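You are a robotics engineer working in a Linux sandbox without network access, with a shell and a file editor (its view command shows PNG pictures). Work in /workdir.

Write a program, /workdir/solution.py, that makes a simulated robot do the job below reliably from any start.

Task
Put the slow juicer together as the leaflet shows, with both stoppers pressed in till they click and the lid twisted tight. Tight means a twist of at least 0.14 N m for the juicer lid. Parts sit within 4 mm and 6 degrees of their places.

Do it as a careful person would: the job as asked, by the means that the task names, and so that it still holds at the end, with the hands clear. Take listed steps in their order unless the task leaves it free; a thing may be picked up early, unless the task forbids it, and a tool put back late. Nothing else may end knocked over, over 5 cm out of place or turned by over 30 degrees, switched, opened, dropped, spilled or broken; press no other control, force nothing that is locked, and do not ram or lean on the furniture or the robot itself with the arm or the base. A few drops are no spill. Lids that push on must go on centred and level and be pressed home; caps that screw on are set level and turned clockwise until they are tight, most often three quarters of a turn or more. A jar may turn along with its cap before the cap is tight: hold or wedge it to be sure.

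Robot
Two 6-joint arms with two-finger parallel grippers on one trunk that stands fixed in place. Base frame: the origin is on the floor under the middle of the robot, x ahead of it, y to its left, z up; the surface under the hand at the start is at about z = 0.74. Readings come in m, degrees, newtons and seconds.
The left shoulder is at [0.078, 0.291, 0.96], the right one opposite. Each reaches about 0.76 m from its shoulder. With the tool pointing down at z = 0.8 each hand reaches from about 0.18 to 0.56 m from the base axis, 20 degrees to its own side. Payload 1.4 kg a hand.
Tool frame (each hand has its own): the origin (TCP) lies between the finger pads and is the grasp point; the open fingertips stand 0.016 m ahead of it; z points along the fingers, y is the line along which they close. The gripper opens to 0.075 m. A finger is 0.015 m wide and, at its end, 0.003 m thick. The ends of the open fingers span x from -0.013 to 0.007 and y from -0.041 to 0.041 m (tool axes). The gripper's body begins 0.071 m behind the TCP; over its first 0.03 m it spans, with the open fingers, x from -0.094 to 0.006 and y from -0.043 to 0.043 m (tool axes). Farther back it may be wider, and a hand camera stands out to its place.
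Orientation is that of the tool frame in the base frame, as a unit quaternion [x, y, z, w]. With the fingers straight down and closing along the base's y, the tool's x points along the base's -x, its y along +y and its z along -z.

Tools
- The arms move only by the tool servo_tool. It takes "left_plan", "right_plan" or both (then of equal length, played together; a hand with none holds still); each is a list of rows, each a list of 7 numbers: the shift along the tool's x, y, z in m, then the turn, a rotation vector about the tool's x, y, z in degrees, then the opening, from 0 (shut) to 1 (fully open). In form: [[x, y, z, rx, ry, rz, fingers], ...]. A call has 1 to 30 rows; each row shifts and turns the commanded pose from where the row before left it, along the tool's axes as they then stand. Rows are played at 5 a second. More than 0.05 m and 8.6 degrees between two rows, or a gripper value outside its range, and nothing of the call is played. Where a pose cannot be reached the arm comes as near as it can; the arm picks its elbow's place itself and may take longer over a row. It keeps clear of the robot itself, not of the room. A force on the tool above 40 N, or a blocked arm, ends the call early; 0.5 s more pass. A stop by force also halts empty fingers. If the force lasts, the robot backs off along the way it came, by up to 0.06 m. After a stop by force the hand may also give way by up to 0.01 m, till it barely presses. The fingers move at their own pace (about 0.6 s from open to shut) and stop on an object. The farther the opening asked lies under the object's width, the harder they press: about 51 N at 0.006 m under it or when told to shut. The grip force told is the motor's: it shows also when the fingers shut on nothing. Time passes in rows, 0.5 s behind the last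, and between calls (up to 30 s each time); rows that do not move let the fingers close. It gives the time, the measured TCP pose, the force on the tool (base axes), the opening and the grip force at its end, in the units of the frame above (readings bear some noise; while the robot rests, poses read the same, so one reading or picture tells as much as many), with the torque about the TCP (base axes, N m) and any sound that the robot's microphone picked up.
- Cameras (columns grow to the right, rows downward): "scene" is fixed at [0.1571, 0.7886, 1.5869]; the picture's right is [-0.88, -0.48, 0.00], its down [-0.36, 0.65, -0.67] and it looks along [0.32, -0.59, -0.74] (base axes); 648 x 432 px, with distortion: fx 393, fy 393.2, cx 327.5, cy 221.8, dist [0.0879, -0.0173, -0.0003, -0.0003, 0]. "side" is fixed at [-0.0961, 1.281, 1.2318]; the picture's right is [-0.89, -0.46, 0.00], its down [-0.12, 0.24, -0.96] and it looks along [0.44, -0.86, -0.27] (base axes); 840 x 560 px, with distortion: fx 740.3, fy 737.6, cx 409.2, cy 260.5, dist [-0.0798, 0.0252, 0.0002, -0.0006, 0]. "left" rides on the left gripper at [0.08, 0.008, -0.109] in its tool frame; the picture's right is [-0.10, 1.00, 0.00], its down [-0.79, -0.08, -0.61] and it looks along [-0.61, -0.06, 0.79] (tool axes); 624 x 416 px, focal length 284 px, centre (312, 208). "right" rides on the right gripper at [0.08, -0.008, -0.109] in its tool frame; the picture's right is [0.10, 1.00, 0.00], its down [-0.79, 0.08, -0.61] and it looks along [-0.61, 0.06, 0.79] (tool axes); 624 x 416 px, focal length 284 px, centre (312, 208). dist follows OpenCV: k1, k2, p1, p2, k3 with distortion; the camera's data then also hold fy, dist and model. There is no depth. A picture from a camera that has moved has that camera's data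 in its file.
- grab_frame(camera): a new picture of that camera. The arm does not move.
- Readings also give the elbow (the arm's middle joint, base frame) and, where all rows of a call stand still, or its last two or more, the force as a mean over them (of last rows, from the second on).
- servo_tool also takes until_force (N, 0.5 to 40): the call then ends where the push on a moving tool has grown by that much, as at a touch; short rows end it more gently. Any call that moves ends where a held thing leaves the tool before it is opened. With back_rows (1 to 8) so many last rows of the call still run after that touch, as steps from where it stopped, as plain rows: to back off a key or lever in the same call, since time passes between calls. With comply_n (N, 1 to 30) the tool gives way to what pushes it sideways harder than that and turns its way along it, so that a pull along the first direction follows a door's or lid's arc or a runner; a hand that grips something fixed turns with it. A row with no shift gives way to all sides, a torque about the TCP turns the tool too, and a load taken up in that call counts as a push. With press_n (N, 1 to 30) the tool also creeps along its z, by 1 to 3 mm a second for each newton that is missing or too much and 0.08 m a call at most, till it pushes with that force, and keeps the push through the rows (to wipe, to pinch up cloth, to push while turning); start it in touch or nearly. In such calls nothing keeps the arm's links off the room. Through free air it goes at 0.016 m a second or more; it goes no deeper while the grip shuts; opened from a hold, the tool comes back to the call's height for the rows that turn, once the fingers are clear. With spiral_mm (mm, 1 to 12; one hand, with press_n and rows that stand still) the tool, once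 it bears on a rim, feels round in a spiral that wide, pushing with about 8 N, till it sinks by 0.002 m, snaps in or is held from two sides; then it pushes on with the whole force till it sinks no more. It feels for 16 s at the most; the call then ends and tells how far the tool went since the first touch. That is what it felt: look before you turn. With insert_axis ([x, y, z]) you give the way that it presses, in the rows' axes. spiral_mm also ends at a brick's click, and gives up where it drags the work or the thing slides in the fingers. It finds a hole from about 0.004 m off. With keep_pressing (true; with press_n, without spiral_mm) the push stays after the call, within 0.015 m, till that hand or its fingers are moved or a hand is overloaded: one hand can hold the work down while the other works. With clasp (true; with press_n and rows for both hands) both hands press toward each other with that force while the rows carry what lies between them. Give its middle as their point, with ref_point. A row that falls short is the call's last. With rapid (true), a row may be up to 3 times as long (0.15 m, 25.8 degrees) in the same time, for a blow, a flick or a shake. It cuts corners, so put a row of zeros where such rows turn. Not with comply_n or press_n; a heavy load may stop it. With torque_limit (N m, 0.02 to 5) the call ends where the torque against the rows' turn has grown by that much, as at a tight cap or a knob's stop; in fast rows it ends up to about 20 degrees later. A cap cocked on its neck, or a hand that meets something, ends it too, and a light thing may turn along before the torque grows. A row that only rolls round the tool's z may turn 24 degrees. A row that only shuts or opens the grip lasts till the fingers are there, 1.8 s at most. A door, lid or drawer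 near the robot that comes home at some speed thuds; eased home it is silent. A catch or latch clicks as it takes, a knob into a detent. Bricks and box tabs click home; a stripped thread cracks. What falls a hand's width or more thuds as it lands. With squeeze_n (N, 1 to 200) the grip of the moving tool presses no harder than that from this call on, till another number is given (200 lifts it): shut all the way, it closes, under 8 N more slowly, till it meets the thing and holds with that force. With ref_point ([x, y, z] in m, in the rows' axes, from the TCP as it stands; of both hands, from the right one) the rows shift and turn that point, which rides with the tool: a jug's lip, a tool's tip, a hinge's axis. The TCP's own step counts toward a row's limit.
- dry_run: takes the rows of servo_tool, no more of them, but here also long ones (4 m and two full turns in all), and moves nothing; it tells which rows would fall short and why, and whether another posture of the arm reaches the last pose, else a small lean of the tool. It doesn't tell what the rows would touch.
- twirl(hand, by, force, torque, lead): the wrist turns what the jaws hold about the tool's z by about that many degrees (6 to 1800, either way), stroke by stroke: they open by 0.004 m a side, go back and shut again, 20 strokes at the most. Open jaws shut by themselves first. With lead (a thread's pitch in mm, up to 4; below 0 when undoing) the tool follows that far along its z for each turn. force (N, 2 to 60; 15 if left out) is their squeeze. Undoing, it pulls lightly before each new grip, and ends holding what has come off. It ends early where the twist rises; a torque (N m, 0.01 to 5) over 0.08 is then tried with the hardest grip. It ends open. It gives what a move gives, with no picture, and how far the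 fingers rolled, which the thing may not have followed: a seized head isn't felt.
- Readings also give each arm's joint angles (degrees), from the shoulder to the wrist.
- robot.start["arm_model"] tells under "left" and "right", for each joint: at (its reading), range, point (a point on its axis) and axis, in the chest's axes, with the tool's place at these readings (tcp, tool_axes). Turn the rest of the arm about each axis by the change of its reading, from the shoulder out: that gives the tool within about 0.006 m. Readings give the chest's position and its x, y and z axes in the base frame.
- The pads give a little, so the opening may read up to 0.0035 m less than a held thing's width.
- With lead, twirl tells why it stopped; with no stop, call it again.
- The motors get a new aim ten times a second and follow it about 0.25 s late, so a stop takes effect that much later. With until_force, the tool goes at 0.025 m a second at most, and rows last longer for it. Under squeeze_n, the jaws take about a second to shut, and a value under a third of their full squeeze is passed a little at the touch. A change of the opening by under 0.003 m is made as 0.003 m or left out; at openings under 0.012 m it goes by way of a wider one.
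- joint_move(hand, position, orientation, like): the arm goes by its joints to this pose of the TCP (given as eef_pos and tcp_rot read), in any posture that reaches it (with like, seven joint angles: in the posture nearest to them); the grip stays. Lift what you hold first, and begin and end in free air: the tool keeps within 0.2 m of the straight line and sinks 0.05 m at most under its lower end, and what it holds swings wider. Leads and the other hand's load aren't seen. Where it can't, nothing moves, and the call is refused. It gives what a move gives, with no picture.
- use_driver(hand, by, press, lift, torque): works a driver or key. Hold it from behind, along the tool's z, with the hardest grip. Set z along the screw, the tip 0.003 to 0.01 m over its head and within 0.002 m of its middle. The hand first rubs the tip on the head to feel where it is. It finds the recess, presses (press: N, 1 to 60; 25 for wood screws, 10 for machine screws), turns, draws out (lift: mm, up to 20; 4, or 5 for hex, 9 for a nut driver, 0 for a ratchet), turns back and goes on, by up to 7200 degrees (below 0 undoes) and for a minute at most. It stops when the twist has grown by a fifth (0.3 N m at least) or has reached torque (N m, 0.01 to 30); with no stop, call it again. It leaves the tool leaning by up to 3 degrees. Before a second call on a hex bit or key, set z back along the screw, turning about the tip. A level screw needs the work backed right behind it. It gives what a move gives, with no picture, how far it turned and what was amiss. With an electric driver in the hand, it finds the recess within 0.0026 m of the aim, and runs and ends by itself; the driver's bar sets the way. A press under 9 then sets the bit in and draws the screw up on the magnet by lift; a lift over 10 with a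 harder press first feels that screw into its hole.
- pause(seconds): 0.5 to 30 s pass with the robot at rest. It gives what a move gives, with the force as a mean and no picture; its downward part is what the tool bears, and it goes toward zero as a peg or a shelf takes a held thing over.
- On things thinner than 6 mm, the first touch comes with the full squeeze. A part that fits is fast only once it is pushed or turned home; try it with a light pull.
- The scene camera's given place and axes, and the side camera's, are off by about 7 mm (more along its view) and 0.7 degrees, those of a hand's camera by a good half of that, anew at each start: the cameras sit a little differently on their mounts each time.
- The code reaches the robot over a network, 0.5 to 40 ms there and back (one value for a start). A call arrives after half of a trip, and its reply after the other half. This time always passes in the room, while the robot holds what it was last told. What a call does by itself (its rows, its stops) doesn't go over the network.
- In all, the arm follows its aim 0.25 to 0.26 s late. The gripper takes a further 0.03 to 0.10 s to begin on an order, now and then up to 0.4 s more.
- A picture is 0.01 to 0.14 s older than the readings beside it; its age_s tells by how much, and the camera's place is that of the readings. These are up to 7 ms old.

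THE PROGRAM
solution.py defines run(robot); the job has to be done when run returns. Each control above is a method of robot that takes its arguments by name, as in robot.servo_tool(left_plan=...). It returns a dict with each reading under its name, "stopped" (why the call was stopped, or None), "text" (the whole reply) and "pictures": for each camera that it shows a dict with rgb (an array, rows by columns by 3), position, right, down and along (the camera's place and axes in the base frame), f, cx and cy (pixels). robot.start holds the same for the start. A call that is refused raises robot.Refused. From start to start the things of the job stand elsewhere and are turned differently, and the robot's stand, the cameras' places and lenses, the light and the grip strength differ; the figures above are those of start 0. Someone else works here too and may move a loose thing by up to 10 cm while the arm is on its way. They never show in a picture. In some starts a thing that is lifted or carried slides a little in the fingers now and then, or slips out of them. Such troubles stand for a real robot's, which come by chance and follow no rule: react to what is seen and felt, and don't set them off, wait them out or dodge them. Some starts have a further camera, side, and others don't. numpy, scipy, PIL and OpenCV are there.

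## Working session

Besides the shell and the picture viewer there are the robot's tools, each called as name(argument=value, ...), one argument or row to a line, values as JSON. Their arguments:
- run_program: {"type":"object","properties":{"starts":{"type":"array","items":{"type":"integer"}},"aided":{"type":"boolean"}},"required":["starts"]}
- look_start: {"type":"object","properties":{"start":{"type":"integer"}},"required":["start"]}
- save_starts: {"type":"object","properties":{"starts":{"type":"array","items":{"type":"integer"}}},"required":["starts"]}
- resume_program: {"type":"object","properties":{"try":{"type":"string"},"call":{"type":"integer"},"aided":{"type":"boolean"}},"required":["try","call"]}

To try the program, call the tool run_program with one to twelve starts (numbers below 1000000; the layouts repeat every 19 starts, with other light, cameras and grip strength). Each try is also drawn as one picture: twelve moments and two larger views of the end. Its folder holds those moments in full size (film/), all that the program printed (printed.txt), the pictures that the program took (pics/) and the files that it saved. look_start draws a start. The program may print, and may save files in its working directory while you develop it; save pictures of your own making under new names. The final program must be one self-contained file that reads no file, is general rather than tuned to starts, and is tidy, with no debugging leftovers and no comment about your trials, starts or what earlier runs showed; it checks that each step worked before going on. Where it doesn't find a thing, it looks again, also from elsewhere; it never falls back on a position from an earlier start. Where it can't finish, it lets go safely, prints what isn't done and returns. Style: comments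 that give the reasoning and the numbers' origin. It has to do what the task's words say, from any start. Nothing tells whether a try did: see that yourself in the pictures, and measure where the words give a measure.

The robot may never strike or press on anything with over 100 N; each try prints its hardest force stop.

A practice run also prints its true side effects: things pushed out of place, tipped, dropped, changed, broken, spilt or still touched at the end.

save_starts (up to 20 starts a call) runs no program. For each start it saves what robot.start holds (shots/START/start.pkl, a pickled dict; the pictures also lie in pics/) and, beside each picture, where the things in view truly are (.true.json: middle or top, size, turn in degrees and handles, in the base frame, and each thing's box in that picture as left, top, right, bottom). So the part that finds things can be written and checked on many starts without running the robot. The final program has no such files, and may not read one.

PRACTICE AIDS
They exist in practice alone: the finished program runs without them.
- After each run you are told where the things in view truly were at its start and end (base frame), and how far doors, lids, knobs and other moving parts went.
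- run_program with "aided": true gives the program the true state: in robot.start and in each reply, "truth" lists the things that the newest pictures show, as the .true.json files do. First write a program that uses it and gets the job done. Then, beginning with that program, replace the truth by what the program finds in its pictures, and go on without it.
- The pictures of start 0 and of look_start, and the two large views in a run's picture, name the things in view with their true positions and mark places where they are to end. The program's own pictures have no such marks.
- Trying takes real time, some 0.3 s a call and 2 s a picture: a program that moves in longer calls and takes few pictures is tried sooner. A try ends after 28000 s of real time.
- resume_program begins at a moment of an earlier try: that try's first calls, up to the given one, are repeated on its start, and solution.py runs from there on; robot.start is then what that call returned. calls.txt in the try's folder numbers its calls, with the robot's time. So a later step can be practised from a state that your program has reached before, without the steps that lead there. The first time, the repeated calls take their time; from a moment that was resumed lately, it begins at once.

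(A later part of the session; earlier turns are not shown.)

```bash
cd /workdir && cat src/j_base.py src/k_run.py src/g_plan.py
```

```text
# ---------------------------------------------------------------------------
# Drawing the base nearer, where it stands so that the arms can't reach all its seats.
# ---------------------------------------------------------------------------

RING = 98.6 * MM  # from the base's middle to that of either cup's ring
# How far the pulp cup's seat, the shaft and the juice cup's seat may be from a shoulder, and how much less if the
# motor is in between. Beyond that the arms' geometry leaves hardly a grip that suits both table and seat.
REACH, LESS_BEHIND = np.array([0.622, 0.572, 0.622]), 0.045
Draw = namedtuple("Draw", "cost side way moves in_way")  # way and moves are in the base's present axes


def overreach(world, poses):
    """By how much the worst seat is too far off, for these poses of the base."""
    seats = apply(poses, [(-RING, 0, 0), (0, 0, 0), (RING, 0, 0)])[..., :2]
    reaches = np.array([seats - hand.true_links(hand.q)[0][:2, 3] for hand in world.arms])
    behind = np.maximum(np.sum(unit(reaches) * unit(seats - seats[..., 1:2, :]), -1), 0)
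    return (norm(reaches, axis=-1) + LESS_BEHIND * behind ** 2 - REACH).min(0).max(-1)


def dragged(side, way):
    """The base's moves, a centimetre apart, as one of its rings is drawn that way.

    Friction makes it follow like a trailer whose axle lies 115 mm beyond its middle."""
    moves = [np.eye(4)]
    for _ in range(18):
        ring, axle = apply(moves[-1], [(side * RING, 0, 0), (-side * 115 * MM, 0, 0)])
        swing = np.cross(ring - axle, 0.01 * way)[Z] / norm(ring - axle) ** 2
        moves.append(shift(*ring + 0.01 * way) @ turn(Z, swing) @ shift(*-ring) @ moves[-1])
    return np.array(moves)


def plan_draw(world):
    """The shortest pull that brings all seats 15 mm within reach, and the parts that have to make way for it."""
    base, options = world.base, []
    others = [part for part in world.known_parts() if part is not base]
    skins = [apply(inv(base.pose()) @ part.pose(), part.shape.skin) for part in others]
    points, starts = np.vstack(skins), np.cumsum([0] + [len(skin) for skin in skins[:-1]])
    for side in -1, 1:
        ring = apply(base.pose(), (side * RING, 0, 0))[:2]
        awkward = max(min(norm(ring - hand.shoulder[:2]) for hand in world.arms) - 0.5, 0)
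        for angle in np.arange(-100, 101, 10) * DEG:  # pushed rather than pulled, it would jack-knife
            way = side * turn(Z, angle)[:3, X]
            moves = dragged(side, way)
            gaps = np.array([np.minimum.reduceat(base.shape.distance(apply(inv(m), points)), starts) for m in moves])
            met = np.minimum.accumulate(gaps) < np.minimum(0.02, gaps[0] - 2 * MM)
            for k in range(1, len(moves)):
                in_way = [others[i] for i in np.flatnonzero(met[k])]
                if abs(yaw_of(moves[k])) > 20 * DEG or any(part.step is None for part in in_way):
                    break
                # The arm bends under the pull, so the base stays a centimetre behind the hand.
                left = max(overreach(world, base.pose() @ moves[k - 1]) + 0.015, 0)
                cost = 5 * left + awkward + 0.01 * k + 0.05 * len(in_way)
                options.append(Draw(cost, side, way, moves[:k + 1], in_way))
    return cheapest(options)


def plan_pinch(base, draw):
    """The grip on the ring's wall that has room all the way, best with the fingers closing along the pull."""
    grips, ring, options = grips_for(base), shift(draw.side * RING), []
    tools = ring @ turn(Z, HEADINGS) @ np.array([grip.tool for grip in grips])[:, None]
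    for hand in base.world.arms:
        costs = np.array([[grip.cost] for grip in grips]) + 2 * (1 - abs(tools[..., :3, Y] @ draw.way))
        for k in 0, len(draw.moves) // 2, -1:
            # The fingertips all but touch the tray, so their room is judged a centimetre higher.
            pose = raised(base.pose() @ draw.moves[k] @ ring, 0.01)
            costs += stance_costs(hand, base if k else None, pose, grips, 0, 8 * MM, any_yaw=True)
        g, h = np.unravel_index(costs.argmin(), costs.shape)
        options.append(Carry(costs[g, h], hand, grips[g]._replace(tool=tools[g, h]), 0, 0, None))
    return cheapest(options)


def pull(base, draw):
    """Slides the base along the table. The force grows till it follows; that takes about 18 N."""
    carry = plan_pinch(base, draw)
    hand, force, reached = carry.hand, 11, 0
    approach(base, carry, 8 * MM)
    hand.slide(carry.grasp(base), push=(0, 0, -3))  # down onto the tray, as the ring is only 6 mm high
    shut_on(base, carry, 60)
    poses, way = base.pose() @ draw.moves, base.pose()[:3, :3] @ draw.way
    tools = poses @ inv(poses[0]) @ hand.pose()
    with suppress(Trouble):
        while reached < len(tools) - 1 and force < 40 and hand.gap > 1.2 * MM:
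            hand.slide(tools[reached + 1], pace=6 * MM, push=force * way - [0, 0, 1])
            nearest = norm(tools[:, :3, 3] - hand.pose()[:3, 3], axis=1).argmin()
            force, reached = force + 3 * (nearest <= reached), max(nearest, reached)
    hand.relax()
    nearest = norm(tools[:, :3, 3] - hand.pose()[:3, 3], axis=1).argmin()
    base.put(poses[max(nearest - 1, 0)], spread(7, 0.15, 0.15, 4), play=STANDING)
    hand.fingers(opening_for(carry.grip, 8 * MM))
    hand.back_off(50 * MM)
    confirm(hand, base)
    for view in look_round(base, base.pose(), 0.2, 3):
        base.world.study(view)


def bring_within_reach(world):
    base = world.base
    for _ in range(4):
        if overreach(world, base.pose()) < 0:
            return
        try:
            draw = plan_draw(world)
            world.reserved = [footprint(apply(base.pose() @ draw.moves, base.shape.skin).reshape(-1, 3))]
            for part in draw.in_way:
                persist(part, plan_aside)
            pull(base, draw)
        except Lost:
            if not spotted(base):
                relocate(base)
        except Trouble:
            base.failures += 1
        world.reserved = []


# ---------------------------------------------------------------------------
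# The job.
# ---------------------------------------------------------------------------

def seated(part):
    """The task allows 4 mm and 6 degrees; the rest is for what the pictures may be off."""
    pose = inv(seat_of(part)) @ part.pose()
    twist = abs(wrap(yaw_of(pose), part.step.period * DEG)) * (part.step.period >= 180)
    # The auger comes to lie right on the seal, so a seal that isn't quite down is worth another push or two.
    proud = part.name == "seal" and pose[Z, 3] > (1.2 + 0.5 * part.failures) * MM
    return norm(pose[:3, 3]) < 3.5 * MM and max(lean_of(pose), twist) < 5 * DEG and not proud


def judge(part):
    """Notes whether a part that has just been seen is in its place. From then on it goes along with its support."""
    if part.name not in FELT and seated(part):
        part.done = True
        if part.parent is None:
            part.put(part.pose(), SEATED, part.world.parts[part.step.support])


def move(part, carry):
    """One carry, to the seat or to another place on the table."""
    origin = part.pose()
    take(part, carry)
    try:
        if stuck(part):
            finish(part, carry._replace(yaw=yaw_of(inv(seat_of(part)) @ part.pose())))
        else:
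            bring(part, carry)
    except Lost:
        raise
    except Trouble:
        part.failures += 1
        if part.parent is carry.hand and not stuck(part):
            carry = plan_way_out(part, carry, origin)
            bring(part, carry)
    let_go(part, carry)
    carry.hand.back_off(50 * MM)
    if part.failures > 1 and carry.spot is not None:  # it may not stand the way it seems to
        relocate(part)
    elif not part.done:
        inspect(carry.hand, part)
        judge(part)
        part.failures += carry.spot is None and not part.done


def release(hand, lower):
    """Gets rid of the load after all else has failed; if it is still held, only once it rests on something."""
    part = hand.load
    with suppress(Trouble):
        if lower:
            height = apply(part.pose(), part.shape.skin)[:, Z].min() - TABLE
            descend(part, Carry(0, hand, None, 0, 0, raised(part.pose(), -height)), 0)
    part.put(part.pose(), IN_HAND)
    hand.load = None
    hand.fingers(min(hand.gap + 10 * MM, FULL_GAP))


def make_room(part):
    """Moves the nearest loose part aside, if it is so near that it may be in the fingers' way."""
    skin = apply(part.pose(), part.shape.skin)
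    gaps = {other: other.shape.distance(apply(inv(other.pose()), skin)).min() for other in part.world.known_parts()
            if other.step and other.parent is None and other is not part}
    if min(gaps.values(), default=1) < 0.04:
        with suppress(Trouble):
            persist(min(gaps, key=gaps.get), plan_aside, 2)


def persist(part, plan, tries=12):
    """Carries a part by that plan till it is in its place, or aside. Mishaps that may repeat count as failures."""
    for _ in range(tries):
        before = part.pose()
        try:
            move(part, plan(part))
            if plan is plan_aside:
                return
        except Trouble as trouble:
            holders = [hand for hand in part.world.arms if hand.load]
            for hand in holders:
                release(hand, not isinstance(trouble, Lost))
            if holders or isinstance(trouble, Lost) and not spotted(part):
                relocate(part)
            elif not isinstance(trouble, Lost):
                with suppress(Trouble):
                    moved_parts(part.world)
            part.failures += not holders and norm((part.pose() - before)[:3, 3]) < 0.01
            judge(part)
            if isinstance(trouble, NoWay) and plan is plan_carry and part.failures > 1:
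                make_room(part)
        if part.done:
            return
    raise Trouble(f"the {part.name} doesn't get into its place")


def run(robot):
    world = World(robot)
    try:
        survey(world)
        bring_within_reach(world)
        for name in STEPS:
            persist(world.parts[name], plan_carry)
    except Trouble as trouble:
        print(f"Giving up, as {trouble}. Not done:", ", ".join(name for name in STEPS if not world.parts[name].done))
    for hand in world.arms:
        with suppress(Trouble):
            go_to(hand, *PARKED)

# ---------------------------------------------------------------------------
# Choosing hand and grip. The arms are short for this table, so most grips have to be tilted.
# ---------------------------------------------------------------------------

TILTS = np.arange(-30, 86, 5) * DEG
HEADINGS = np.arange(0, 360, 10) * DEG
PAD, PAD_RADIUS = np.array([-2, 0, 9]) * MM, 7.5 * MM  # the largest circle on a fingertip, in tool axes
Grip = namedtuple("Grip", "tool width cost")  # the tool's pose in the part's axes, at heading 0


def has_fallen(part):
    return lean_of(part.pose()) > 20 * DEG


def grips_for(part, tilts=TILTS):
    holds = part.step.holds if part.step else RING_HOLDS
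    if has_fallen(part):
        holds = holds + FALLEN_HOLDS.get(part.name, [])
    # After a failure, grips between the grid's angles and dearer ones get their chance.
    grips, random = [], np.random.default_rng(part.failures)
    twist, tip = random.uniform(-1, 1, 2) * [5 * DEG, 2.5 * DEG] * (part.failures > 0)
    for rank, (width, lowest, wall, past) in enumerate(np.array(holds) * MM):
        for offset in sorted({-wall, wall}):
            for tilt in tilts + tip:
                height = lowest + PAD_RADIUS * (abs(np.cos(tilt)) + abs(np.sin(tilt)))
                if abs(tilt) > 90 * DEG:  # the part's top may be on the table
                    height = min(height, part.shape.height - 11 * MM)
                tool = turn(Z, twist) @ tool_at(past, offset, height, 0, tilt) @ shift(*-PAD)
                # At about 25 degrees the camera has a good view of both the part and what lies below it.
                cost = rank + ((tilt - 25 * DEG) / (40 * DEG)) ** 2
                grips.append(Grip(tool, width, cost + random.uniform(0, min(1.5 * part.failures, 4))))
    return grips


def opening_for(grip, spare):
    return min(grip.width + 2 * spare, FULL_GAP)


def stance_costs(hand, part, pose, grips, rise, spare, any_yaw=False):
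    """Cost of taking or leaving the part at this pose, for each grip and heading; infinite where it can't be.

    The hand has to fit there open by spare a side, to back off, and to rise with the part. It had better have
    room to spare, a straight wrist and a camera that sees the part."""
    if part is hand.world.parts["seal"] and pose[Z, 3] > TABLE + 0.1:
        pose = raised(pose, 6 * MM)  # on the last bit down into the bowl, the fingers may brush its rim
    itself = [] if any_yaw else [(part.shape, pose)]
    costs = np.full((len(grips), len(HEADINGS)), np.inf)
    tools = pose @ turn(Z, HEADINGS) @ np.array([grip.tool for grip in grips])[:, None]
    widths = np.array([grip.width for grip in grips])
    for grip in {grip.width: grip for grip in grips}.values():
        g, h = np.nonzero((widths == grip.width)[:, None] & (hand.joints_for(tools)[1] > 0))
        room, gap = np.full(len(g), np.inf), np.full(len(g), np.inf)
        moves = [(backed_off, distance * MM) for distance in (0, 12, 28, 50)]
        moves += [(raised, height) for height in np.linspace(rise, 0, int(rise / 0.03) + 1, endpoint=False)]
        for move, distance in moves:
            if not len(g):
                break
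            q, joint_room = hand.joints_for(move(tools[g, h], distance))
            if move is raised:
                free = hand.clearance(q, grip.width, skip=[part], later=True)
            else:
                free = hand.clearance(q, opening_for(grip, spare), skip=[part], extra=itself, later=True)
            room, gap = np.minimum(room, joint_room), np.minimum(gap, free)
            keep = (room > 0) & (gap > 1 * MM)
            g, h, room, gap = g[keep], h[keep], room[keep], gap[keep]
        swivel = hand.joints_for(tools[g, h])[0][:, 4:] - [np.pi / 2, 0]
        middle = apply(pose, apply(grip.tool, PAD) * [0, 0, 1])
        blind = hand.world.hidden(middle, (tools[g, h] @ hand.mount)[:, :3, 3], part)
        costs[g, h] = 3 * np.exp(-room / (4 * DEG)) + 6 * np.exp(-gap / (2.5 * MM))
        costs[g, h] += 0.3 * (swivel ** 2).sum(1) + 3 * blind
    return costs


def seat_of(part):
    """The part's final pose. Only base and bowl have a yaw that counts."""
    support = part.world.parts[part.step.support]
    seat = support.pose() @ shift(part.step.x * MM, 0, part.step.z * MM)
    if part.name == "sieve" and support.done:  # it has more play than its cup, and can take up half of that one's
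        seat = shift(*-offset_of(support)[:2] / 2) @ seat
    return seat


def offset_of(part):
    """Where the part's foot is from its seat, in the room's axes."""
    return part.pose()[:3, 3] - seat_of(part)[:3, 3]


def lift_for(part):
    """How far the part has to go straight up to be free."""
    offset = offset_of(part)
    return max(0.04, (part.step.over + 15) * MM - offset[Z]) if norm(offset[:2]) < 0.02 else 0.04


def spare_for(part):
    """How far the open fingers stay off a part that they are to take; less where there is little room."""
    return 5 * MM if norm(offset_of(part)[:2]) < 0.02 else 9 * MM


def stuck(part):
    """Whether the part is centred on its seat and may be partly pushed or screwed on."""
    offset = offset_of(part)
    return (lean_of(part.pose()) < STICKING.get(part.name, 0) * DEG and norm(offset[:2]) < 4 * MM
            and offset[Z] < (part.step.rest + 4) * MM)


def free_spots(part, count):
    """Places on the table where the part has room, those first that both hands reach well."""
    world, spots = part.world, []
    taken = [footprint(apply(pose, shape.skin)) for shape, pose in world.things(part)] + world.reserved
    for x in np.arange(0.22, 0.66, 0.02):
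        for y in np.arange(-0.56, 0.57, 0.02):
            room = min(-cv2.pointPolygonTest(outline, (x, y), True) for outline in taken) - part.shape.radius
            if room > 12 * MM and cv2.pointPolygonTest(world.table, (x, y), True) > 0.5 * part.shape.radius:
                awkward = sorted(abs(norm(hand.shoulder[:2] - (x, y)) - 0.4) for hand in world.arms)
                spots.append((awkward[0] + 0.5 * awkward[1] - 2 * min(room, 0.06), x, y))
    chosen = []
    for _, *spot in sorted(spots):
        if len(chosen) < count and all(norm(np.subtract(spot, other)) > 0.05 for other in chosen):
            chosen.append(spot)
    return [shift(*spot, TABLE) @ turn(Z, yaw_of(seat_of(part))) for spot in chosen]


class Carry(namedtuple("Carry", "cost hand grip heading yaw spot aside", defaults=[(0, 0)])):
    """Taking a part at a heading in its own axes, and leaving it turned by yaw on a spot, or else on its seat."""

    def grasp(self, part):
        return part.pose() @ turn(Z, self.heading) @ self.grip.tool

    def goal(self, part):
        return shift(*self.aside) @ (seat_of(part) if self.spot is None else self.spot) @ turn(Z, self.yaw)

    def height(self, part):
        return part.pose()[Z, 3] - self.goal(part)[Z, 3]

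    def tool(self, part, height):
        """The tool's pose that puts the part, as it now lies in the hand, this far over the goal."""
        return raised(self.goal(part), height) @ inv(part.pose()) @ self.hand.pose()


def carries(part, grips, takes, leaves, spot=None):
    """The cheapest carry for each yaw, given each hand's stance costs at the two ends."""
    best, own = [], np.array([[grip.cost] for grip in grips])
    for k, yaw in enumerate(HEADINGS):
        total = own + np.array(takes) + np.roll(leaves, -k, -1)
        a, g, h = np.unravel_index(total.argmin(), total.shape)
        best.append(Carry(total[a, g, h], part.world.arms[a], grips[g], HEADINGS[h], yaw, spot))
    return best


def cheapest(options):
    if not options:
        raise NoWay("there is no room")
    return min(options, key=lambda option: option.cost)


def seat_costs(part, grips):
    rise = (part.step.over + 15) * MM
    return np.array([stance_costs(hand, part, seat_of(part), grips, rise, 5 * MM) for hand in part.world.arms])


def plan_carry(part):
    """The carry to the seat or, if there is no good one, to a spot from which there is."""
    grips, hands, stride = grips_for(part), part.world.arms, part.step.period // 10
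    seat = seat_costs(part, grips)
    here = [stance_costs(hand, part, part.pose(), grips, lift_for(part), spare_for(part)) for hand in hands]
    if part.name in TWISTED:  # the more headings a grip has on the seat, the fewer strokes it takes
        seat += 20 / np.maximum(np.isfinite(seat).sum(-1, keepdims=True) - 1, 0.1)
    # A part that is taken as it lies is less well known in the hand, so it had better be stood on the table first.
    best = cheapest(carries(part, grips, here, seat + 20 * has_fallen(part))[::stride])
    own = np.array([[grip.cost] for grip in grips])
    second_carry = 3  # what one more carry is worth, in the units of the stance costs
    if stuck(part) or np.isfinite(best.cost) and best.cost < (own + here).min() + (own + seat).min() + second_carry:
        return best
    for spot in free_spots(part, 10):
        there = [stance_costs(hand, part, spot, grips, 0.04, 9 * MM, any_yaw=True) for hand in hands]
        onward = np.array([carry.cost for carry in carries(part, grips, there, seat)])
        for k, carry in enumerate(carries(part, grips, here, there, spot)):
            best = cheapest([best, carry._replace(cost=carry.cost + np.roll(onward, k)[::stride].min() + second_carry)])
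    return plan_tumble(part) if has_fallen(part) and np.isinf(best.cost) else best


def plan_tumble(part):
    """For a fallen part that the usual tilts can't set up: a carry that can, or that lays it so that one can."""
    grips, options = grips_for(part, np.arange(-175, 180, 10) * DEG), []

    def costs(pose):
        return np.array([stance_costs(hand, part, pose, grips, 0.04, 9 * MM) for hand in part.world.arms])

    here = costs(part.pose())
    for upright in free_spots(part, 2) if np.isfinite(here).any() else ():
        standing = costs(upright)
        options += carries(part, grips, here, standing, upright)
        setting_up = np.array([[grip.cost] for grip in grips]) + standing.min(-1, keepdims=True)
        for stance, angle in product(sorted(part.shape.falls, key=lean_of)[:3], HEADINGS[::6]):
            spot = upright @ turn(Z, angle) @ stance
            there = costs(spot)
            carry = cheapest(carries(part, grips, here, there, spot)[::1 if len(part.shape.yaws) == 1 else 18])
            # From upside down it may take a second such carry.
            again = 30 if lean_of(stance) < lean_of(part.pose()) - 20 * DEG else np.inf
            options.append(carry._replace(cost=carry.cost + min((there + setting_up).min(), again) + 20))
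    return cheapest(options)


def plan_aside(part):
    """The carry to any free spot."""
    grips, hands = grips_for(part), part.world.arms
    here = [stance_costs(hand, part, part.pose(), grips, 0.04, 9 * MM) for hand in hands]
    options = []
    for spot in free_spots(part, 4):
        there = [stance_costs(hand, part, spot, grips, 0.04, 9 * MM, any_yaw=True) for hand in hands]
        options += carries(part, grips, here, there, spot)
    return cheapest(options)


def plan_way_out(part, carry, origin):
    """The carry that leaves a held part on the table, with the grip as it is."""
    grip = carry.grip._replace(tool=inv(part.pose()) @ carry.hand.pose())
    spots = free_spots(part, 10) + [origin] * bool(abs(origin[Z, 3] - TABLE) < 2 * MM and lean_of(origin) < 2 * DEG)
    costs = np.array([stance_costs(carry.hand, part, spot, [grip], 0.04, 5 * MM)[0] for spot in spots])
    if not np.isfinite(costs).any():
        raise NoWay(f"there is no place to put the {part.name} down")
    s, h = np.unravel_index(costs.argmin(), costs.shape)
    return carry._replace(spot=spots[s], yaw=HEADINGS[h])
```

```bash
cd /workdir && cat src/b_shapes.py src/e_world.py
```

```text
# ---------------------------------------------------------------------------
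# Shapes. They serve to predict edges in a picture and to keep clear of things.
# ---------------------------------------------------------------------------

# Brightness and two colour differences, so that a coloured edge stands out from a shadow's.
OPPONENT = np.array([[1 / 3, 1 / 3, 1 / 3], [0.7, -0.7, 0], [0.35, 0.35, -0.7]])
# The paints as the cameras show them (red, green, blue) where the table reads 0.5.
GREY, BLACK, RED, ORANGE, GREEN, WHITE, BROWN, MESH, STEEL, CLEAR = range(10)
PAINT = np.array([(.5, .5, .5), (.2, .2, .2), (.58, .14, .14), (.85, .5, .14), (.22, .55, .24),
                  (.82, .82, .79), (.42, .25, .14), (.42, .43, .45), (.4, .4, .4), (.5, .53, .52)]) @ OPPONENT.T


class Shape:
    """Turned surfaces and boxes, given in mm from the middle of the thing's foot."""
    CELL = 0.5 * MM
    FAR = 0.1  # distances are worked out up to this far

    def __init__(self, lean=0, yaws=(0,), margin=0):
        self.cones, self.boxes, self.notches, self.fields = [], [], [], {}
        self.radius = self.height = 0.0
        self.stance = turn(X, -lean * DEG)  # how it stands on the table
        self.yaws = np.array(yaws) * DEG  # the turns at which it looks different
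        self.margin = margin * MM  # how much farther the arms, but for their cameras, keep off it

    def lathe(self, paint, *profile, x=0, sharp=True):
        """Turns a line of (radius, height) points about an upright axis. Only sharp ones give edges."""
        points = np.array(profile) * MM
        self.cones += [(x * MM, *a, *b, paint, sharp) for a, b in zip(points, points[1:])]
        self.radius = max(self.radius, abs(x) * MM + points[:, 0].max())
        self.height = max(self.height, points[:, 1].max())
        return self

    def box(self, paint, *spans):
        corners = np.sort(np.transpose(spans), 0) * MM
        self.boxes.append((corners, paint))
        self.radius = max(self.radius, norm(abs(corners[:, :2]).max(0)))
        self.height = max(self.height, corners[1, 2])
        return self

    def notch(self, *spans):
        self.notches.append(np.sort(np.transpose(spans), 0) * MM)
        return self

    def in_notch(self, points):
        inside = np.zeros(len(points), bool)
        for low, high in self.notches:
            inside |= np.all((points > low) & (points < high), -1)
        return inside

    def ball(self):
        return np.array([0, 0, self.height / 2]), np.hypot(self.radius, self.height / 2)

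    @cached_property
    def skin(self):
        """Points about a centimetre apart on all turned surfaces and box edges."""
        points = [self.outline(np.array([1.0, 0, 0]), 0.01)[0]]
        for x, r0, z0, r1, z1, _, sharp in self.cones:
            for r, z in np.linspace((r0, z0), (r1, z1), int(abs(z1 - z0) / 0.015) + 2)[1:-1 if sharp else None]:
                angle = np.arange(0, 2 * np.pi, 0.012 / max(r, MM))
                points.append(np.c_[x + r * np.cos(angle), r * np.sin(angle), np.full(len(angle), z)])
        return np.vstack(points)

    @cached_property
    def corners(self):
        bounds = np.array([self.skin.min(0) - self.margin, self.skin.max(0) + self.margin])
        return np.array([bounds[pick, range(3)] for pick in np.ndindex(2, 2, 2)])

    @cached_property
    def falls(self):
        """Its other ways to lie on the table: on each side of its outline that has its middle over it."""
        profile = np.array([cone[1:5] for cone in self.cones if cone[0] == 0]).reshape(-1, 2)
        hull, middle, poses = footprint(np.r_[profile, profile * [-1, 1]])[:, 0], self.skin.mean(0), []
        for a, b in zip(hull, np.roll(hull, -1, 0)):
            along = unit(b - a)
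            if a[0] > 0 and b[1] > 0 and -3 * MM < (middle[1:] - a) @ along < norm(b - a) + 3 * MM:
                pose = turn(X, -np.arctan2(along[1], along[0]))
                pose = shift(0, -apply(pose, middle)[Y], -apply(pose, (0, *a))[Z]) @ pose
                poses += [pose @ turn(Z, roll) for roll in (self.yaws[::2] if along[1] else [0])]
        return [pose for pose in poses if apply(pose, self.skin)[:, Z].min() > -2 * MM]

    def cast(self, eye, rays):
        """Depth, paint, upward share of the normal and face number of each ray's first opaque hit."""
        hits = np.tile([np.inf, GREY, 0, -1], (len(rays), 1))

        def take(depth, valid, paint, upward, face):
            i = np.flatnonzero(valid & (depth > 0) & (depth < hits[:, 0]))
            if self.notches:
                i = i[~self.in_notch(eye + rays[i] * depth[i, None])]
            for column, value in enumerate((depth, paint, upward, face)):
                hits[i, column] = value[i] if np.ndim(value) else value

        dx, dy, dz = rays.T
        with np.errstate(all="ignore"):
            for face, (x, r0, z0, r1, z1, paint, _) in enumerate(self.cones):
                ex, ey = eye[0] - x, eye[1]
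                if paint == CLEAR:
                    continue
                if z0 == z1:
                    t = (z0 - eye[2]) / dz
                    r = np.hypot(ex + t * dx, ey + t * dy)
                    take(t, (r - r0) * (r - r1) <= 0, paint, np.sign(eye[2] - z0), face)
                    continue
                slope = (r1 - r0) / (z1 - z0)
                r_eye, dr = r0 + slope * (eye[2] - z0), slope * dz
                a, b = dx * dx + dy * dy - dr * dr, ex * dx + ey * dy - r_eye * dr
                root = np.sqrt(b * b - a * (ex * ex + ey * ey - r_eye * r_eye))
                for sign in (-1, 1):
                    t = (sign * root - b) / a
                    z = eye[2] + t * dz
                    take(t, (z - z0) * (z - z1) <= 0, paint, sign * slope / np.hypot(1, slope), face)
            for k, (corners, paint) in enumerate(self.boxes):
                t = (corners[:, None] - eye) / rays
                enter, axis = t.min(0).max(1), t.min(0).argmax(1)
                take(enter, enter < t.max(0).min(1), paint, -np.sign(dz) * (axis == Z), 100 + 3 * k + axis)
        return hits

    def outline(self, eye, spacing):
        """Points, tangents and paints along all rims, box edges and the sides as seen from the eye."""
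        pieces, rims = [], {}

        def line(a, b, paint):
            n = int(np.ceil(norm(b - a) / spacing))
            points = a + np.outer((np.arange(n) + 0.5) / n, b - a)
            pieces.append(np.c_[points, np.tile([*unit(b - a), paint], (n, 1))])

        for x, r0, z0, r1, z1, paint, sharp in self.cones:
            if not sharp:
                continue
            rims.setdefault((x, r0, z0), paint)
            rims.setdefault((x, r1, z1), paint)
            if z0 != z1:
                cosine = (r0 + (r1 - r0) / (z1 - z0) * (eye[2] - z0)) / np.hypot(eye[0] - x, eye[1])
                for sign in (-1, 1) if abs(cosine) < 0.95 else ():
                    angle = np.arctan2(eye[1], eye[0] - x) + sign * np.arccos(cosine)
                    out = np.array([np.cos(angle), np.sin(angle), 0])
                    line([x, 0, z0] + r0 * out, [x, 0, z1] + r1 * out, paint)
        for (x, r, z), paint in rims.items():
            angle = np.linspace(0, 2 * np.pi, int(np.ceil(2 * np.pi * r / spacing)), endpoint=False)
            c, s, one = np.cos(angle), np.sin(angle), np.ones_like(angle)
            pieces.append(np.c_[x + r * c, r * s, z * one, -s, c, 0 * one, paint * one])
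        for corners, paint in self.boxes:
            for pick in np.ndindex(2, 2, 2):
                for axis in np.flatnonzero(np.array(pick) == 0):
                    start = corners[pick, range(3)]
                    line(start, np.where(np.arange(3) == axis, corners[1], start), paint)
        table = np.vstack(pieces)
        table = table[~self.in_notch(table[:, :3])]
        return table[:, :3], table[:, 3:6], table[:, 6].astype(int)

    def distance(self, points):
        """How far the points are from the surface; turned surfaces are looked up by radius and height."""
        if self.cones and not self.fields:
            size = ((np.array([self.height + 2 * self.FAR, self.radius + self.FAR])) / self.CELL).astype(int)
            for axis in {cone[0] for cone in self.cones}:
                drawing = np.ones(size, np.uint8)
                for _, *ends, _, _ in (cone for cone in self.cones if cone[0] == axis):
                    cells = np.round((np.reshape(ends, (2, 2)) + [0, self.FAR]) / self.CELL).astype(int)
                    cv2.line(drawing, *map(tuple, cells.tolist()), 0)
                drawing = cv2.morphologyEx(drawing, cv2.MORPH_OPEN, np.ones((9, 9)))  # fills the walls
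                self.fields[axis] = cv2.distanceTransform(drawing, cv2.DIST_L2, 5) * self.CELL
        nearest = np.full(len(points), self.FAR + self.margin)
        for axis, field in self.fields.items():
            row = np.clip((points[:, 2] + self.FAR) / self.CELL + 0.5, 0, field.shape[0] - 1)
            column = np.minimum(np.hypot(points[:, 0] - axis, points[:, 1]) / self.CELL + 0.5, field.shape[1] - 1)
            nearest = np.minimum(nearest, field[row.astype(int), column.astype(int)])
        for (low, high), _ in self.boxes:
            nearest = np.minimum(nearest, norm(points - np.clip(points, low, high), axis=1))
        return nearest


def make_shapes():
    """The parts' sizes, from fitting these very shapes to close pictures of them from all sides."""
    def cup(paint):
        return (Shape().lathe(paint, (25.1, 0), (28.5, 85), (25.45, 85))
                .lathe(paint, (25.45, 85), (22.5, 3), (0, 3), sharp=False))

    # On base and bowl, -x is the pulp side with the wide spout and +x the juice side.
    base = (Shape(yaws=range(0, 180, 10)).box(BLACK, (-134, 134), (-68.8, 68.8), (0, 9.9))
            .lathe(RED, (59.7, 9.9), (59.7, 116.2))
            .lathe(BLACK, (59.7, 116.2), (59.7, 131.9), (55.5, 131.9), (55.5, 125), (6.9, 125))
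            .lathe(STEEL, (6.9, 125), (6.9, 135.2), (5.2, 135.2), (5.2, 157), (0, 157)))
    bowl = (Shape(yaws=range(0, 180, 10)).lathe(CLEAR, (54, 0), (54, 58), (51.2, 58))
            .lathe(CLEAR, (51.2, 58), (51.2, 3), (9, 3), sharp=False))
    cage = (Shape(yaws=range(0, 180, 20)).lathe(WHITE, (49.3, 53), (49.3, 66), (45.3, 66), (45.3, 53), (49.3, 53))
            .lathe(WHITE, (49.4, 0), (49.4, 7.8), (44.3, 7.8), (44.3, 0)))
    for side, spout in ((-1, 16.7), (1, 11.6)):
        base.lathe(BLACK, (31.4, 9.9), (31.4, 15.9), (27.4, 15.9), (27.4, 9.9), x=98.6 * side)
        base.notch((40 * side, 70 * side), (-spout - 2.5, spout + 2.5), (125.3, 140))
        bowl.box(BLACK, (53 * side, 99.4 * side), (-spout, spout), (0, 18.9))
        bowl.lathe(BLACK, (11.9, 18.9), (11.9, 27.3), (8.1, 27.3), (8.1, 18.9), x=79.9 * side)
        cage.box(WHITE, (45.2 * side, 48.3 * side), (-3.9, 3.9), (7.8, 53))
        cage.box(ORANGE, (-3.9, 3.9), (45.2 * side, 48.3 * side), (7.8, 53))
    return {
        "base": base, "bowl": bowl, "cage": cage, "pulp cup": cup(BLACK), "juice cup": cup(CLEAR),
        "sieve": (Shape().lathe(MESH, (18.3, 0), (20.6, 13.8))
                  .lathe(GREEN, (20.6, 13.8), (29, 13.8), (29, 25), (25.2, 25), (20.5, 13.9))
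                  .lathe(MESH, (20.5, 13.9), (17.3, 1), (0, 1), sharp=False)),
        "seal": Shape().lathe(ORANGE, (13.9, 0), (13.9, 7.6), (7.7, 7.6), (7.7, 0)),
        "screen": (Shape().lathe(BLACK, (29.4, 0), (29.4, 5)).lathe(MESH, (29.4, 5), (42.9, 63.9))
                   .lathe(BLACK, (42.9, 63.9), (43, 78), (39.3, 78))
                   .lathe(BLACK, (39.3, 78), (39.3, 63.9), (27.4, 5), (16, 5), sharp=False)),
        "auger": (Shape().lathe(BROWN, (20.8, 0), (20.8, 5))
                  .lathe(BROWN, (20.8, 5), (29, 45), (27, 54), (8.8, 68), sharp=False)
                  .lathe(BROWN, (8.8, 68), (8.8, 86), (7, 88), (0, 88))),
        "stopper": Shape().lathe(ORANGE, (7, 0), (7, 6.3), (11.5, 6.3), (11.5, 18.3), (10.45, 20), (0, 20)),
        "lid": (Shape().lathe(BLACK, (58, 0), (58, 12.7), (54.1, 12.7), (54.1, 0))
                .lathe(CLEAR, (50.7, 12.7), (50.7, 39.7), (21.2, 57.8), (21.2, 105), (18, 105))),
        "hopper": (Shape().lathe(RED, (25, 0), (25, 15.4), (42.3, 33.3), (42.3, 44), (38.6, 44))
                   .lathe(RED, (38.6, 44), (38.6, 35), (19, 15.4), (19, 0), sharp=False)),
        "pusher": Shape().lathe(BLACK, (16.6, 0), (16.6, 52), (21.9, 52), (21.9, 55.5), (11.8, 55.5),
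                                (11.8, 91.2), (8.9, 96), (0, 96)),
        # The leaflet leans back and faces the robot. Its black panel tells it from the walls.
        "leaflet": (Shape(lean=30, yaws=range(-130, -49, 5)).box(WHITE, (-210, 210), (0, 4), (4, 306))
                    .box(BLACK, (87, 195), (-0.5, 0), (23, 80)).box(RED, (123, 159), (-1, 0), (34, 70))
                    .box(BLACK, (-5, 42), (-0.5, 0), (24, 62)).box(RED, (-176, -146), (-0.5, 0), (48, 70))),
        # The robot's own slab and mast, measured in the room cameras' pictures, from table height.
        # The arm's own guard halts it about 2 cm before them.
        "stand": (Shape(margin=20).box(BLACK, (-85, 155), (-435, 435), (58, 130))
                  .box(BLACK, (-85, -15), (-35, 35), (130, 900))),
    }


SHAPES = make_shapes()


# A way to hold a part, in mm: the width between the pads, the height of the fingertips' lowest point, the radius of
# the wall that is pinched (0: across the whole part) and how far the pads go past the part's middle.
Hold = namedtuple("Hold", "width lowest wall past", defaults=(0, 0))
# Of several holds the first is the surest; the later ones are for the end of the reach or for tight places.
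CUP_HOLDS = [Hold(56.5, 63), Hold(3, 70, wall=26.8), Hold(56.5, 70, past=-4), Hold(3, 76.5, wall=26.8),
             Hold(56.5, 77, past=-3)]
SIEVE_HOLDS = [Hold(57.6, 15), Hold(57.6, 15.5, past=-4)]
BOWL_HOLDS = [Hold(3, 39, wall=52.6), Hold(3, 44, wall=52.6, past=-4), Hold(3, 48, wall=52.6, past=-4)]
SEAL_HOLDS = [Hold(24.5, 1, past=1), Hold(24.5, 2.5, past=2)]
RING_HOLDS = [Hold(4, 11.5, wall=29.4)]  # the low rings on the base's tray
STOPPER_HOLDS = [Hold(23.4, 9.5), Hold(23.4, 10.5, past=4)]  # 3 mm over the collar, which would take the push

# One step of the leaflet, in mm. The part ends on a support, at (x, z) in that one's axes. On its way down it has
# to be over everything at "over" and centred at "entry" above that seat; at "rest" it stops unless it is pushed or
# turned. Its turn on the seat counts up to "period" degrees. The squeeze is in N.
Step = namedtuple("Step", "support x z over entry rest period squeeze holds")
STEPS = {
    "pulp cup": Step("base", -98.6, 12, 4, 4, 0, 10, 20, CUP_HOLDS),
    "juice cup": Step("base", 98.6, 12, 4, 4, 0, 10, 20, CUP_HOLDS),
    "sieve": Step("juice cup", 0, 71.2, 14, 2, 0, 10, 20, SIEVE_HOLDS),
    "bowl": Step("base", 0, 125, 32, 32, 0, 360, 40, BOWL_HOLDS),
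    "seal": Step("base", 0, 129, 55, 29, 23, 10, 3, SEAL_HOLDS),  # more squeeze would press it oval
    "cage": Step("bowl", 0, 4, 55, 55, 0, 180, 30, [Hold(4, 56.5, wall=47.3)]),
    "screen": Step("bowl", 0, 4, 66, 29, 0, 10, 30, [Hold(3.7, 69.5, wall=41.1)]),  # the fingers open over the cage
    "auger": Step("base", 0, 137, 70, 21, 15, 10, 40, [Hold(17.6, 71)]),
    "pulp stopper": Step("bowl", -79.9, 21.3, 6.3, 6.3, 2, 10, 40, STOPPER_HOLDS),
    "juice stopper": Step("bowl", 79.9, 21.3, 6.3, 6.3, 2, 10, 40, STOPPER_HOLDS),
    "lid": Step("bowl", 0, 50, 50, 20, 4, 10, 30, [Hold(42.4, 78)]),
    "hopper": Step("lid", 0, 90, 15, 15, 0, 10, 30, [Hold(3.7, 34.5, wall=40.4)]),
    "pusher": Step("hopper", 0, -34, 78, 49, 0, 10, 30, [Hold(23.6, 76)]),
}
# A part that lies on its side may also be taken by its body.
FALLEN_HOLDS = {"auger": [Hold(55, 32)], "pusher": [Hold(33.2, 25)], "hopper": [Hold(50, 1)],
                **dict.fromkeys(("pulp cup", "juice cup"), [Hold(54, 40), Hold(52, 16)])}
TWISTED = ("auger", "lid")
# Half way home and leaning by less than so many degrees, these can't simply be lifted off again.
STICKING = {"seal": 20, "lid": 6}

# ---------------------------------------------------------------------------
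# What is known: one Kalman filter over the errors of arms and cameras and the poses of all parts.
# ---------------------------------------------------------------------------

STANDING, LYING = spread(1, 0.15, 0.15, 1), spread(1, 1, 1, 1)  # doubt about a part upright on the table, and otherwise


class Part:
    """A thing whose pose is reckoned from the table, from the hand that holds it, or from the base."""

    def __init__(self, world, name):
        self.world, self.name = world, name
        self.shape = SHAPES["stopper" if "stopper" in name else name]
        self.state = world.enlarge(np.zeros(6), STANDING)
        self.known, self.parent, self.rest, self.play = False, None, np.eye(4), STANDING
        self.failures, self.turned, self.done = 0, 0.0, False
        self.missed = 0  # pictures in a row that should have shown it and didn't
        self.step = STEPS.get(name)

    def pose(self, state=None):
        own = self.rest @ nudge((self.world.state if state is None else state)[..., self.state])
        return own if self.parent is None else self.parent.pose(state) @ own

    def squash(self):
        """The rubber seal goes oval between the fingers. Taken for round, it would seem 2 mm farther off."""
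        if self.name != "seal" or self.parent not in self.world.arms:
            return np.eye(3)
        closing, width = (inv(self.pose()) @ self.parent.pose())[:3, Y], self.parent.gap + 0.4 * MM  # the pads give
        return np.eye(3) - (1 - width / (2 * self.shape.radius)) * np.outer(closing, closing)

    def put(self, pose, doubt, parent=None, play=None):
        """Starts afresh from this pose. Play is how far the part may have shifted between two looks."""
        self.known, self.parent, self.missed = True, parent, 0
        self.rest = pose if parent is None else inv(parent.pose()) @ pose
        self.play = doubt if play is None else play
        self.world.forget(self.state, 0, doubt)
        self.world.state[self.state] = 0


class World:
    # The share of a shape's edges that a picture has to confirm, and what it may where the thing isn't.
    GOOD, GOOD_IN_SHADE, BARE = 0.33, 0.52, 0.22

    def __init__(self, robot):
        self.robot, self.state, self.covariance = robot, np.zeros(0), np.zeros((0, 0))
        self.arms = [Hand(self, "left"), Hand(self, "right")]
        self.room_cameras = {name: self.enlarge(np.zeros(6), spread(7, 12, 0.7, 0.7))
                             for name in ("scene", "side") if name in robot.start["pictures"]}
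        self.parts = {name: Part(self, name) for name in ["base", "leaflet", *STEPS]}
        self.base = self.parts["base"]
        self.fixtures = [(SHAPES["stand"], shift(z=TABLE))]
        self.table = None  # an outline within which there surely is table
        self.reserved = []  # outlines on the table that have to stay free
        self.clicks = 0

    def enlarge(self, mean, doubt):
        start = len(self.state)
        self.state = np.r_[self.state, mean]
        self.covariance = np.pad(self.covariance, (0, len(mean)))
        self.covariance[start:, start:] = np.diag(doubt ** 2)
        return np.arange(start, len(self.state))

    def forget(self, indices, keep, doubt):
        """Scales what is known about these states and adds new doubt."""
        self.covariance[indices] *= keep
        self.covariance[:, indices] *= keep
        self.covariance[indices, indices] += doubt ** 2

    def shake(self):
        """Work on the juicer shifts the parts in it, which have a millimetre or two of play."""
        for part in self.parts.values():
            self.forget(part.state, 1, part.done * spread(0.8, 0, 0, 0.8))

    def follow(self, arm, q):
        """An arm's local error fades as its joints move; 10 degrees is a guess at how fast."""
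        keep, local = np.exp(-norm(q - arm.q_seen) / (10 * DEG)), arm.state[Arm.LOCAL]
        self.state[local] *= keep
        self.forget(local, keep, Arm.SPREAD[Arm.LOCAL] * np.sqrt(1 - keep ** 2))
        arm.q_seen = q

    def known_parts(self):
        return [part for part in self.parts.values() if part.known]

    def things(self, *without):
        return self.fixtures + [(part.shape, part.pose()) for part in self.known_parts() if part not in without]

    def depth(self, point, targets, without):
        """How far it is from a point, toward each target, to the first thing but this one."""
        scene = [(shape, shift(*-point) @ pose) for shape, pose in self.things(without)]
        return cast_scene(scene, unit(targets - point))[:, 0]

    def hidden(self, point, eyes, part):
        """For each eye, whether other things hide this point of the part. A shaft within it doesn't count."""
        depth = self.depth(point, eyes, part)
        return (depth > 15 * MM) & (depth < norm(eyes - point, axis=1))

    def view(self, camera, picture=None):
        view = View(picture or self.robot.grab_frame(camera=camera)["pictures"][camera])
        view.name, view.arm = camera, next((arm for arm in self.arms if arm.name == camera), None)
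        if view.arm:
            view.q, view.gap = view.arm.q, view.arm.gap
            view.cover_hand(view.arm.mount @ nudge(self.state[view.arm.state[Arm.MOUNT]]), view.gap)
        for arm in self.arms:
            places, radii = arm.balls(arm.q)
            count = len(LINK_BALLS) if arm is view.arm else len(radii)
            view.cover_balls(apply(inv(self.camera(view)), places[:count]), radii[:count])
        return view

    def camera(self, view, state=None):
        state = self.state if state is None else state
        if view.arm is None:
            return view.given @ nudge(state[..., self.room_cameras[view.name]])
        return view.arm.true_links(view.q, state)[-1] @ view.arm.mount @ nudge(state[..., view.arm.state[Arm.MOUNT]])

    def linearise(self, pose_for):
        """A pose that depends on the state, and its step per change of the state."""
        poses = pose_for(self.state + 1e-6 * np.eye(len(self.state) + 1, len(self.state), -1))
        return poses[0], step_between(poses[0], poses[1:]).T / 1e-6

    def absorb(self, pose_for, fit, gate=np.inf):
        """Kalman update with a fitted pose, twice over as the first errors are large. False if it jars."""
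        before = self.state
        for _ in range(2):
            pose, rates = self.linearise(pose_for)
            surprise = step_between(pose, fit.pose) + fit.step + rates @ (self.state - before)
            weight = inv(rates @ self.covariance @ rates.T + fit.noise)
            if surprise @ weight @ surprise > gate:
                self.state = before
                return False
            gain = self.covariance @ rates.T @ weight
            self.state = before + gain @ surprise
        self.covariance -= gain @ rates @ self.covariance
        self.covariance = (self.covariance + self.covariance.T) / 2
        return True

    def scene(self, view, without=None):
        to_camera = inv(self.camera(view))
        return [(shape, to_camera @ pose) for shape, pose in self.things(without)]

    def fit_fingers(self, view):
        def pose_for(state):
            return inv(view.arm.mount @ nudge(state[..., view.arm.state[Arm.MOUNT]]))

        pose, rates = self.linearise(pose_for)
        fit = Fit(lambda at, _: Edges.of_fingers(view, at, view.gap), pose, rates @ self.covariance @ rates.T)
        if fit.quality > self.GOOD:
            self.absorb(pose_for, fit, 30)
        return fit

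    def fit_part(self, view, part, loose=0, shaded=False):
        """Looks for a part near where it is thought to be; it may have shifted by loose times its play.

        In deep shade the paints can't be trusted, and any edge has to do."""
        def pose_for(state):
            return inv(self.camera(view, state)) @ part.pose(state)

        def edges_at(pose, spacing):
            return Edges.of_shape(view, part.shape, part.squash(), pose, others, spacing, shaded)

        if view.arm:
            self.follow(view.arm, view.q)
        others = self.scene(view, part)
        pose, rates = self.linearise(pose_for)
        doubt = rates @ self.covariance @ rates.T + np.diag((spread(0.3, 0.3, 0.3, 0.3) + loose * part.play) ** 2)
        fit = Fit(edges_at, pose, doubt)
        # In a wide search a few edge points match something by chance, so they have to match all the better.
        chance = 3 / max(fit.support, 1) if loose > 1 else 0
        fit.good = fit.quality > (self.GOOD_IN_SHADE if shaded else self.GOOD) + chance
        if fit.good and not self.absorb(pose_for, fit, 25):
            fit.good = False
            if loose:
                self.forget(part.state, 1, loose * part.play)
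                fit.good = self.absorb(pose_for, fit, 40)
        return fit

    def study(self, view, watched=None):
        """Updates everything from one picture, the largest landmarks first. Returns the watched part's fit."""
        to_camera = inv(self.camera(view))

        def size(part):
            middle, radius = part.shape.ball()
            middle = apply(to_camera @ part.pose(), middle)
            off_axis = np.arccos(unit(middle)[Z]) - np.arcsin(min(radius / norm(middle), 1))
            return radius / norm(middle) * (off_axis < 50 * DEG) * (0.3 if part.name in FAINT else 1)

        for part in sorted(self.known_parts(), key=size, reverse=True):
            if part is not watched and size(part) > (0.02 if view.arm else 0):
                fit = self.fit_part(view, part)
                if fit.support > (25 if view.arm else 8):
                    part.missed = 0 if fit.good else part.missed + (fit.quality < self.BARE)
        fit = None
        for loose, shaded in ((1, False), (3, False), (0, True)) if watched else ():
            fit = self.fit_part(view, watched, loose, shaded)
            if fit.good:
                watched.missed = 0
                break
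        return fit


FAINT = ("juice cup", "bowl", "leaflet")  # poor landmarks: clear, or only roughly measured
```

```bash
cd /workdir && cat dev/build.py; ls dev; cat dev/trace.py 2>/dev/null | head -80
```

```text
import sys,glob
def source(tail=None):
    s=''.join(open(f).read() for f in sorted(glob.glob('/workdir/src/?_*.py')))
    for t in (tail or []):
        if '@' in t:
            import pickle,zlib,base64
            r,n=t.split('@');d=pickle.load(open(f'/workdir/runs/{r}/log.pkl','rb'));n=int(n);m=d['marks'][n];m['call']=n
            last=[e[2] for e in d['log'][:n] if 'left_eef_pos' in e[2]]
            m['start']={**d['start'],**(last[-1] if last else {}),'pictures':{k:None for k in d['start']['pictures']}};m['truth']=m['start'].get('truth')
            s+='\nMARK=%r\n'%base64.b64encode(zlib.compress(pickle.dumps(m)))
        else: s+='\n'+open(f'/workdir/dev/{t}.py').read()
    return s
def load(*tail):
    import types
    import os;t='/workdir/tmp/sol%d.tmp'%os.getpid();open(t,'w').write(source(tail));os.replace(t,'/workdir/tmp/sol.py');sys.path.insert(0,'/workdir/tmp');import sol;return sol
if __name__=='__main__':
    open('/workdir/solution.py','w').write(source(sys.argv[1:]).rstrip()+'\n');print(len(source(sys.argv[1:]).splitlines()),'lines')
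aid.py
build.py
cal1.py
cal2.py
cal3.py
cal4.py
cal5.py
cal6.py
calls.py
ed.py
exp1.py
exp10.py
exp11.py
exp12.py
exp13.py
exp14.py
exp15.py
exp2.py
exp3.py
exp4.py
exp5.py
exp6.py
exp7.py
exp8.py
exp9.py
kin.py
pics.py
rec.py
replay.py
run6.py
run7.py
run8.py
shapes0.py
t1.py
t10.py
t11.py
t12.py
t13.py
t14.py
t15.py
t16.py
t17.py
t18.py
t19.py
t2.py
t20.py
t21.py
t22.py
t23.py
t24.py
t25.py
t26.py
t27.py
t28.py
t29.py
t3.py
t30.py
t31.py
t32.py
t33.py
t34.py
t35.py
t36.py
t37.py
t38.py
t39.py
t4.py
t40.py
t41.py
t42.py
t43.py
t44.py
t45.py
t46.py
t47.py
t48.py
t49.py
t5.py
t50.py
t51.py
t52.py
t53.py
t54.py
t55.py
t56.py
t57.py
t58.py
t59.py
t6.py
t60.py
t61.py
t7.py
t8.py
t9.py
trace.py
view.py
vis0.py
# development tail: records everything and prints a compact trace
import traceback
REC=None;OUT=[]
def say(*a): OUT.append(' '.join(str(x) for x in a))
def terr(part):
    if not REC.truth or part.name=='leaflet': return ''
    t,tb=true_of(REC,part),true_of(REC,part.world.base)
    if not(t and tb): return ''
    e=apply(part.pose(),[0,0,part.shape.height/2])-apply(part.world.base.pose(),[0,0,.0785])-(np.array(t['centre'])-tb['centre'])
    return ' err%s foot%.0f tilt%s'%(np.round(e*1000).astype(int),(t['foot_top_z'][0]-TABLE)*1000,t['tilt'])
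def where(part):
    if not part.step: return terr(part)
    d=offset_of(part)
    return (' off%s lean%.0f'%(d*1000,lean_of(part.pose())/DEG) if norm(d[:2])<.03 else ' at%s'%np.round((part.pose()[:3,3]-[0,0,TABLE])*1000))+terr(part)
def spy(name,after=None,before=None):
    f=globals()[name]
    def g(*a,**k):
        if before: before(*a,**k)
        try: r=f(*a,**k)
        except Trouble as e:
            if not getattr(e,'told',0): say('  !!',REC.n,name,type(e).__name__,e);e.told=1
            raise
        if after: after(r,*a,*k.values())
        return r
    globals()[name]=g
    for k_,v in FINISH.items():
        if v is f: FINISH[k_]=g
_fit=World.fit_part
def fit_part(s,view,part,loose=0,shaded=False):
    f=_fit(s,view,part,loose,shaded);part.last='q%.2f n%d j%.0f L%d%s'%(f.quality,f.support,getattr(f,'jar',-1),loose,'S'*shaded);return f
World.fit_part=fit_part
spy('plan_carry',lambda c,p:say('==',REC.n,p.name,c.hand.name,'tilt%.0f cost%.1f'%(np.arccos(-c.grip.tool[2,2])/DEG,c.cost),'' if c.spot is None else 'via %s'%(c.spot[:2,3]*1000)))
spy('confirm',lambda r,h,p:say('    look',REC.n,p.last,where(p),'gap%.1f'%(h.gap*1000)))
spy('inspect',lambda r,h,p:say('    seen',REC.n,p.last,where(p)))
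spy('confirm_held',lambda r,h,p:say('    held',REC.n,p.last,where(p),'gap%.1f'%(h.gap*1000)))
spy('descend',lambda r,p,c,rest:say('  descend',REC.n,r,'aside',np.array(c.aside)*1000,'F',c.hand.force.round(0)))
spy('relocate',lambda r,p:say('  relocated',REC.n,p.name,where(p)))
spy('spotted',lambda r,p:say('  spotted',REC.n,p.name,r,p.missed,where(p)))
spy('check_table')
spy('seek',lambda r,p,*a:say('  sought',REC.n,p.name,where(p),'lean%.0f'%(lean_of(p.pose())/DEG)))
spy('move',lambda r,p,c:say('  moved',REC.n,p.name,p.done))
spy('persist',None,lambda p,*a:mark(REC,p.world))
spy('bring_within_reach',None,lambda w:mark(REC,w))
spy('plan_aside',lambda c,p:say('==',REC.n,p.name,c.hand.name,'aside cost%.1f'%c.cost,c.spot[:2,3]*1000))
spy('plan_draw',lambda d,w:say('==',REC.n,'draw side',d.side,d.way,len(d.moves)-1,[p.name for p in d.in_way],'over%.0f'%(overreach(w,w.base.pose())*1000)))
spy('pull',lambda r,b,d:say('  pulled',REC.n,b.pose()[:2,3]*1000,'%.0f'%(yaw_of(b.pose())/DEG),'over%.0f'%(overreach(b.world,b.pose())*1000),REC.truth and [true_of(REC,b)[k] for k in('centre','yaw')]))
for n_ in('push_seal_home','click_stopper','key_auger','tighten_lid'): spy(n_,lambda r,p,c:say('  finished',REC.n,r,where(p),'F',c.hand.force.round(0),'T',c.hand.torque*10))
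for n_ in('take','bring','let_go','survey','plan_way_out'): spy(n_)
_run=run
def brief():
    """one line for the console"""
    s=[]
    for l in OUT:
        w=l.split()
        if s and w[0]=='!!' and s[-1].endswith(' '.join(w[4:])[:60]+']') and s[-1].startswith('['+w[1]): continue
        if w[0]=='spotted': s.append('(%s%s)'%(w[2][:3],'+' if 'True' in w else '-'))
        elif w[0]=='!!': s.append('[%s %s]'%(w[1],' '.join(w[4:])[:60]))
        elif w[0]=='descend' and w[2]=='False': s.append('x')
        elif w[0]=='moved': s.append(''.join(x[:3] for x in w[2:-1])+('' if w[-1]=='True' else '?'))
        elif w[0] in('sought','CRASH','pulled'): s.append('<%s>'%' '.join(w[:4]))
    return ' '.join(s)
def run(robot):
    global REC
    REC=Rec(robot,say);t0=time.time()
    try:
        if 'MARK' in globals(): resumed(restore(REC))
        else: _run(REC)
    except Trouble as e: say('END',e)
    except Exception: say('CRASH',traceback.format_exc()[-900:]);print(OUT[-1][-500:])
    REC.save();open('trace.txt','w').write('\n'.join(OUT)+'\n')
    print(brief());print(verdict(),'| calls',REC.n,'real %.0f cpu %.0f'%(time.time()-t0,time.process_time()))
def resumed(W):
    if not W.parts['pulp cup'].done: bring_within_reach(W)
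    for n in STEPS:
        if not W.parts[n].done: persist(W.parts[n],plan_carry)
def verdict():
    """the end by the truth: parts that are off their seats"""
    T={}
    for r in [REC.start]+[e[2] for e in REC.log]:
        seen=r.get('truth') or [];st=[t for t in seen if 'stopper' in t['name']]
```

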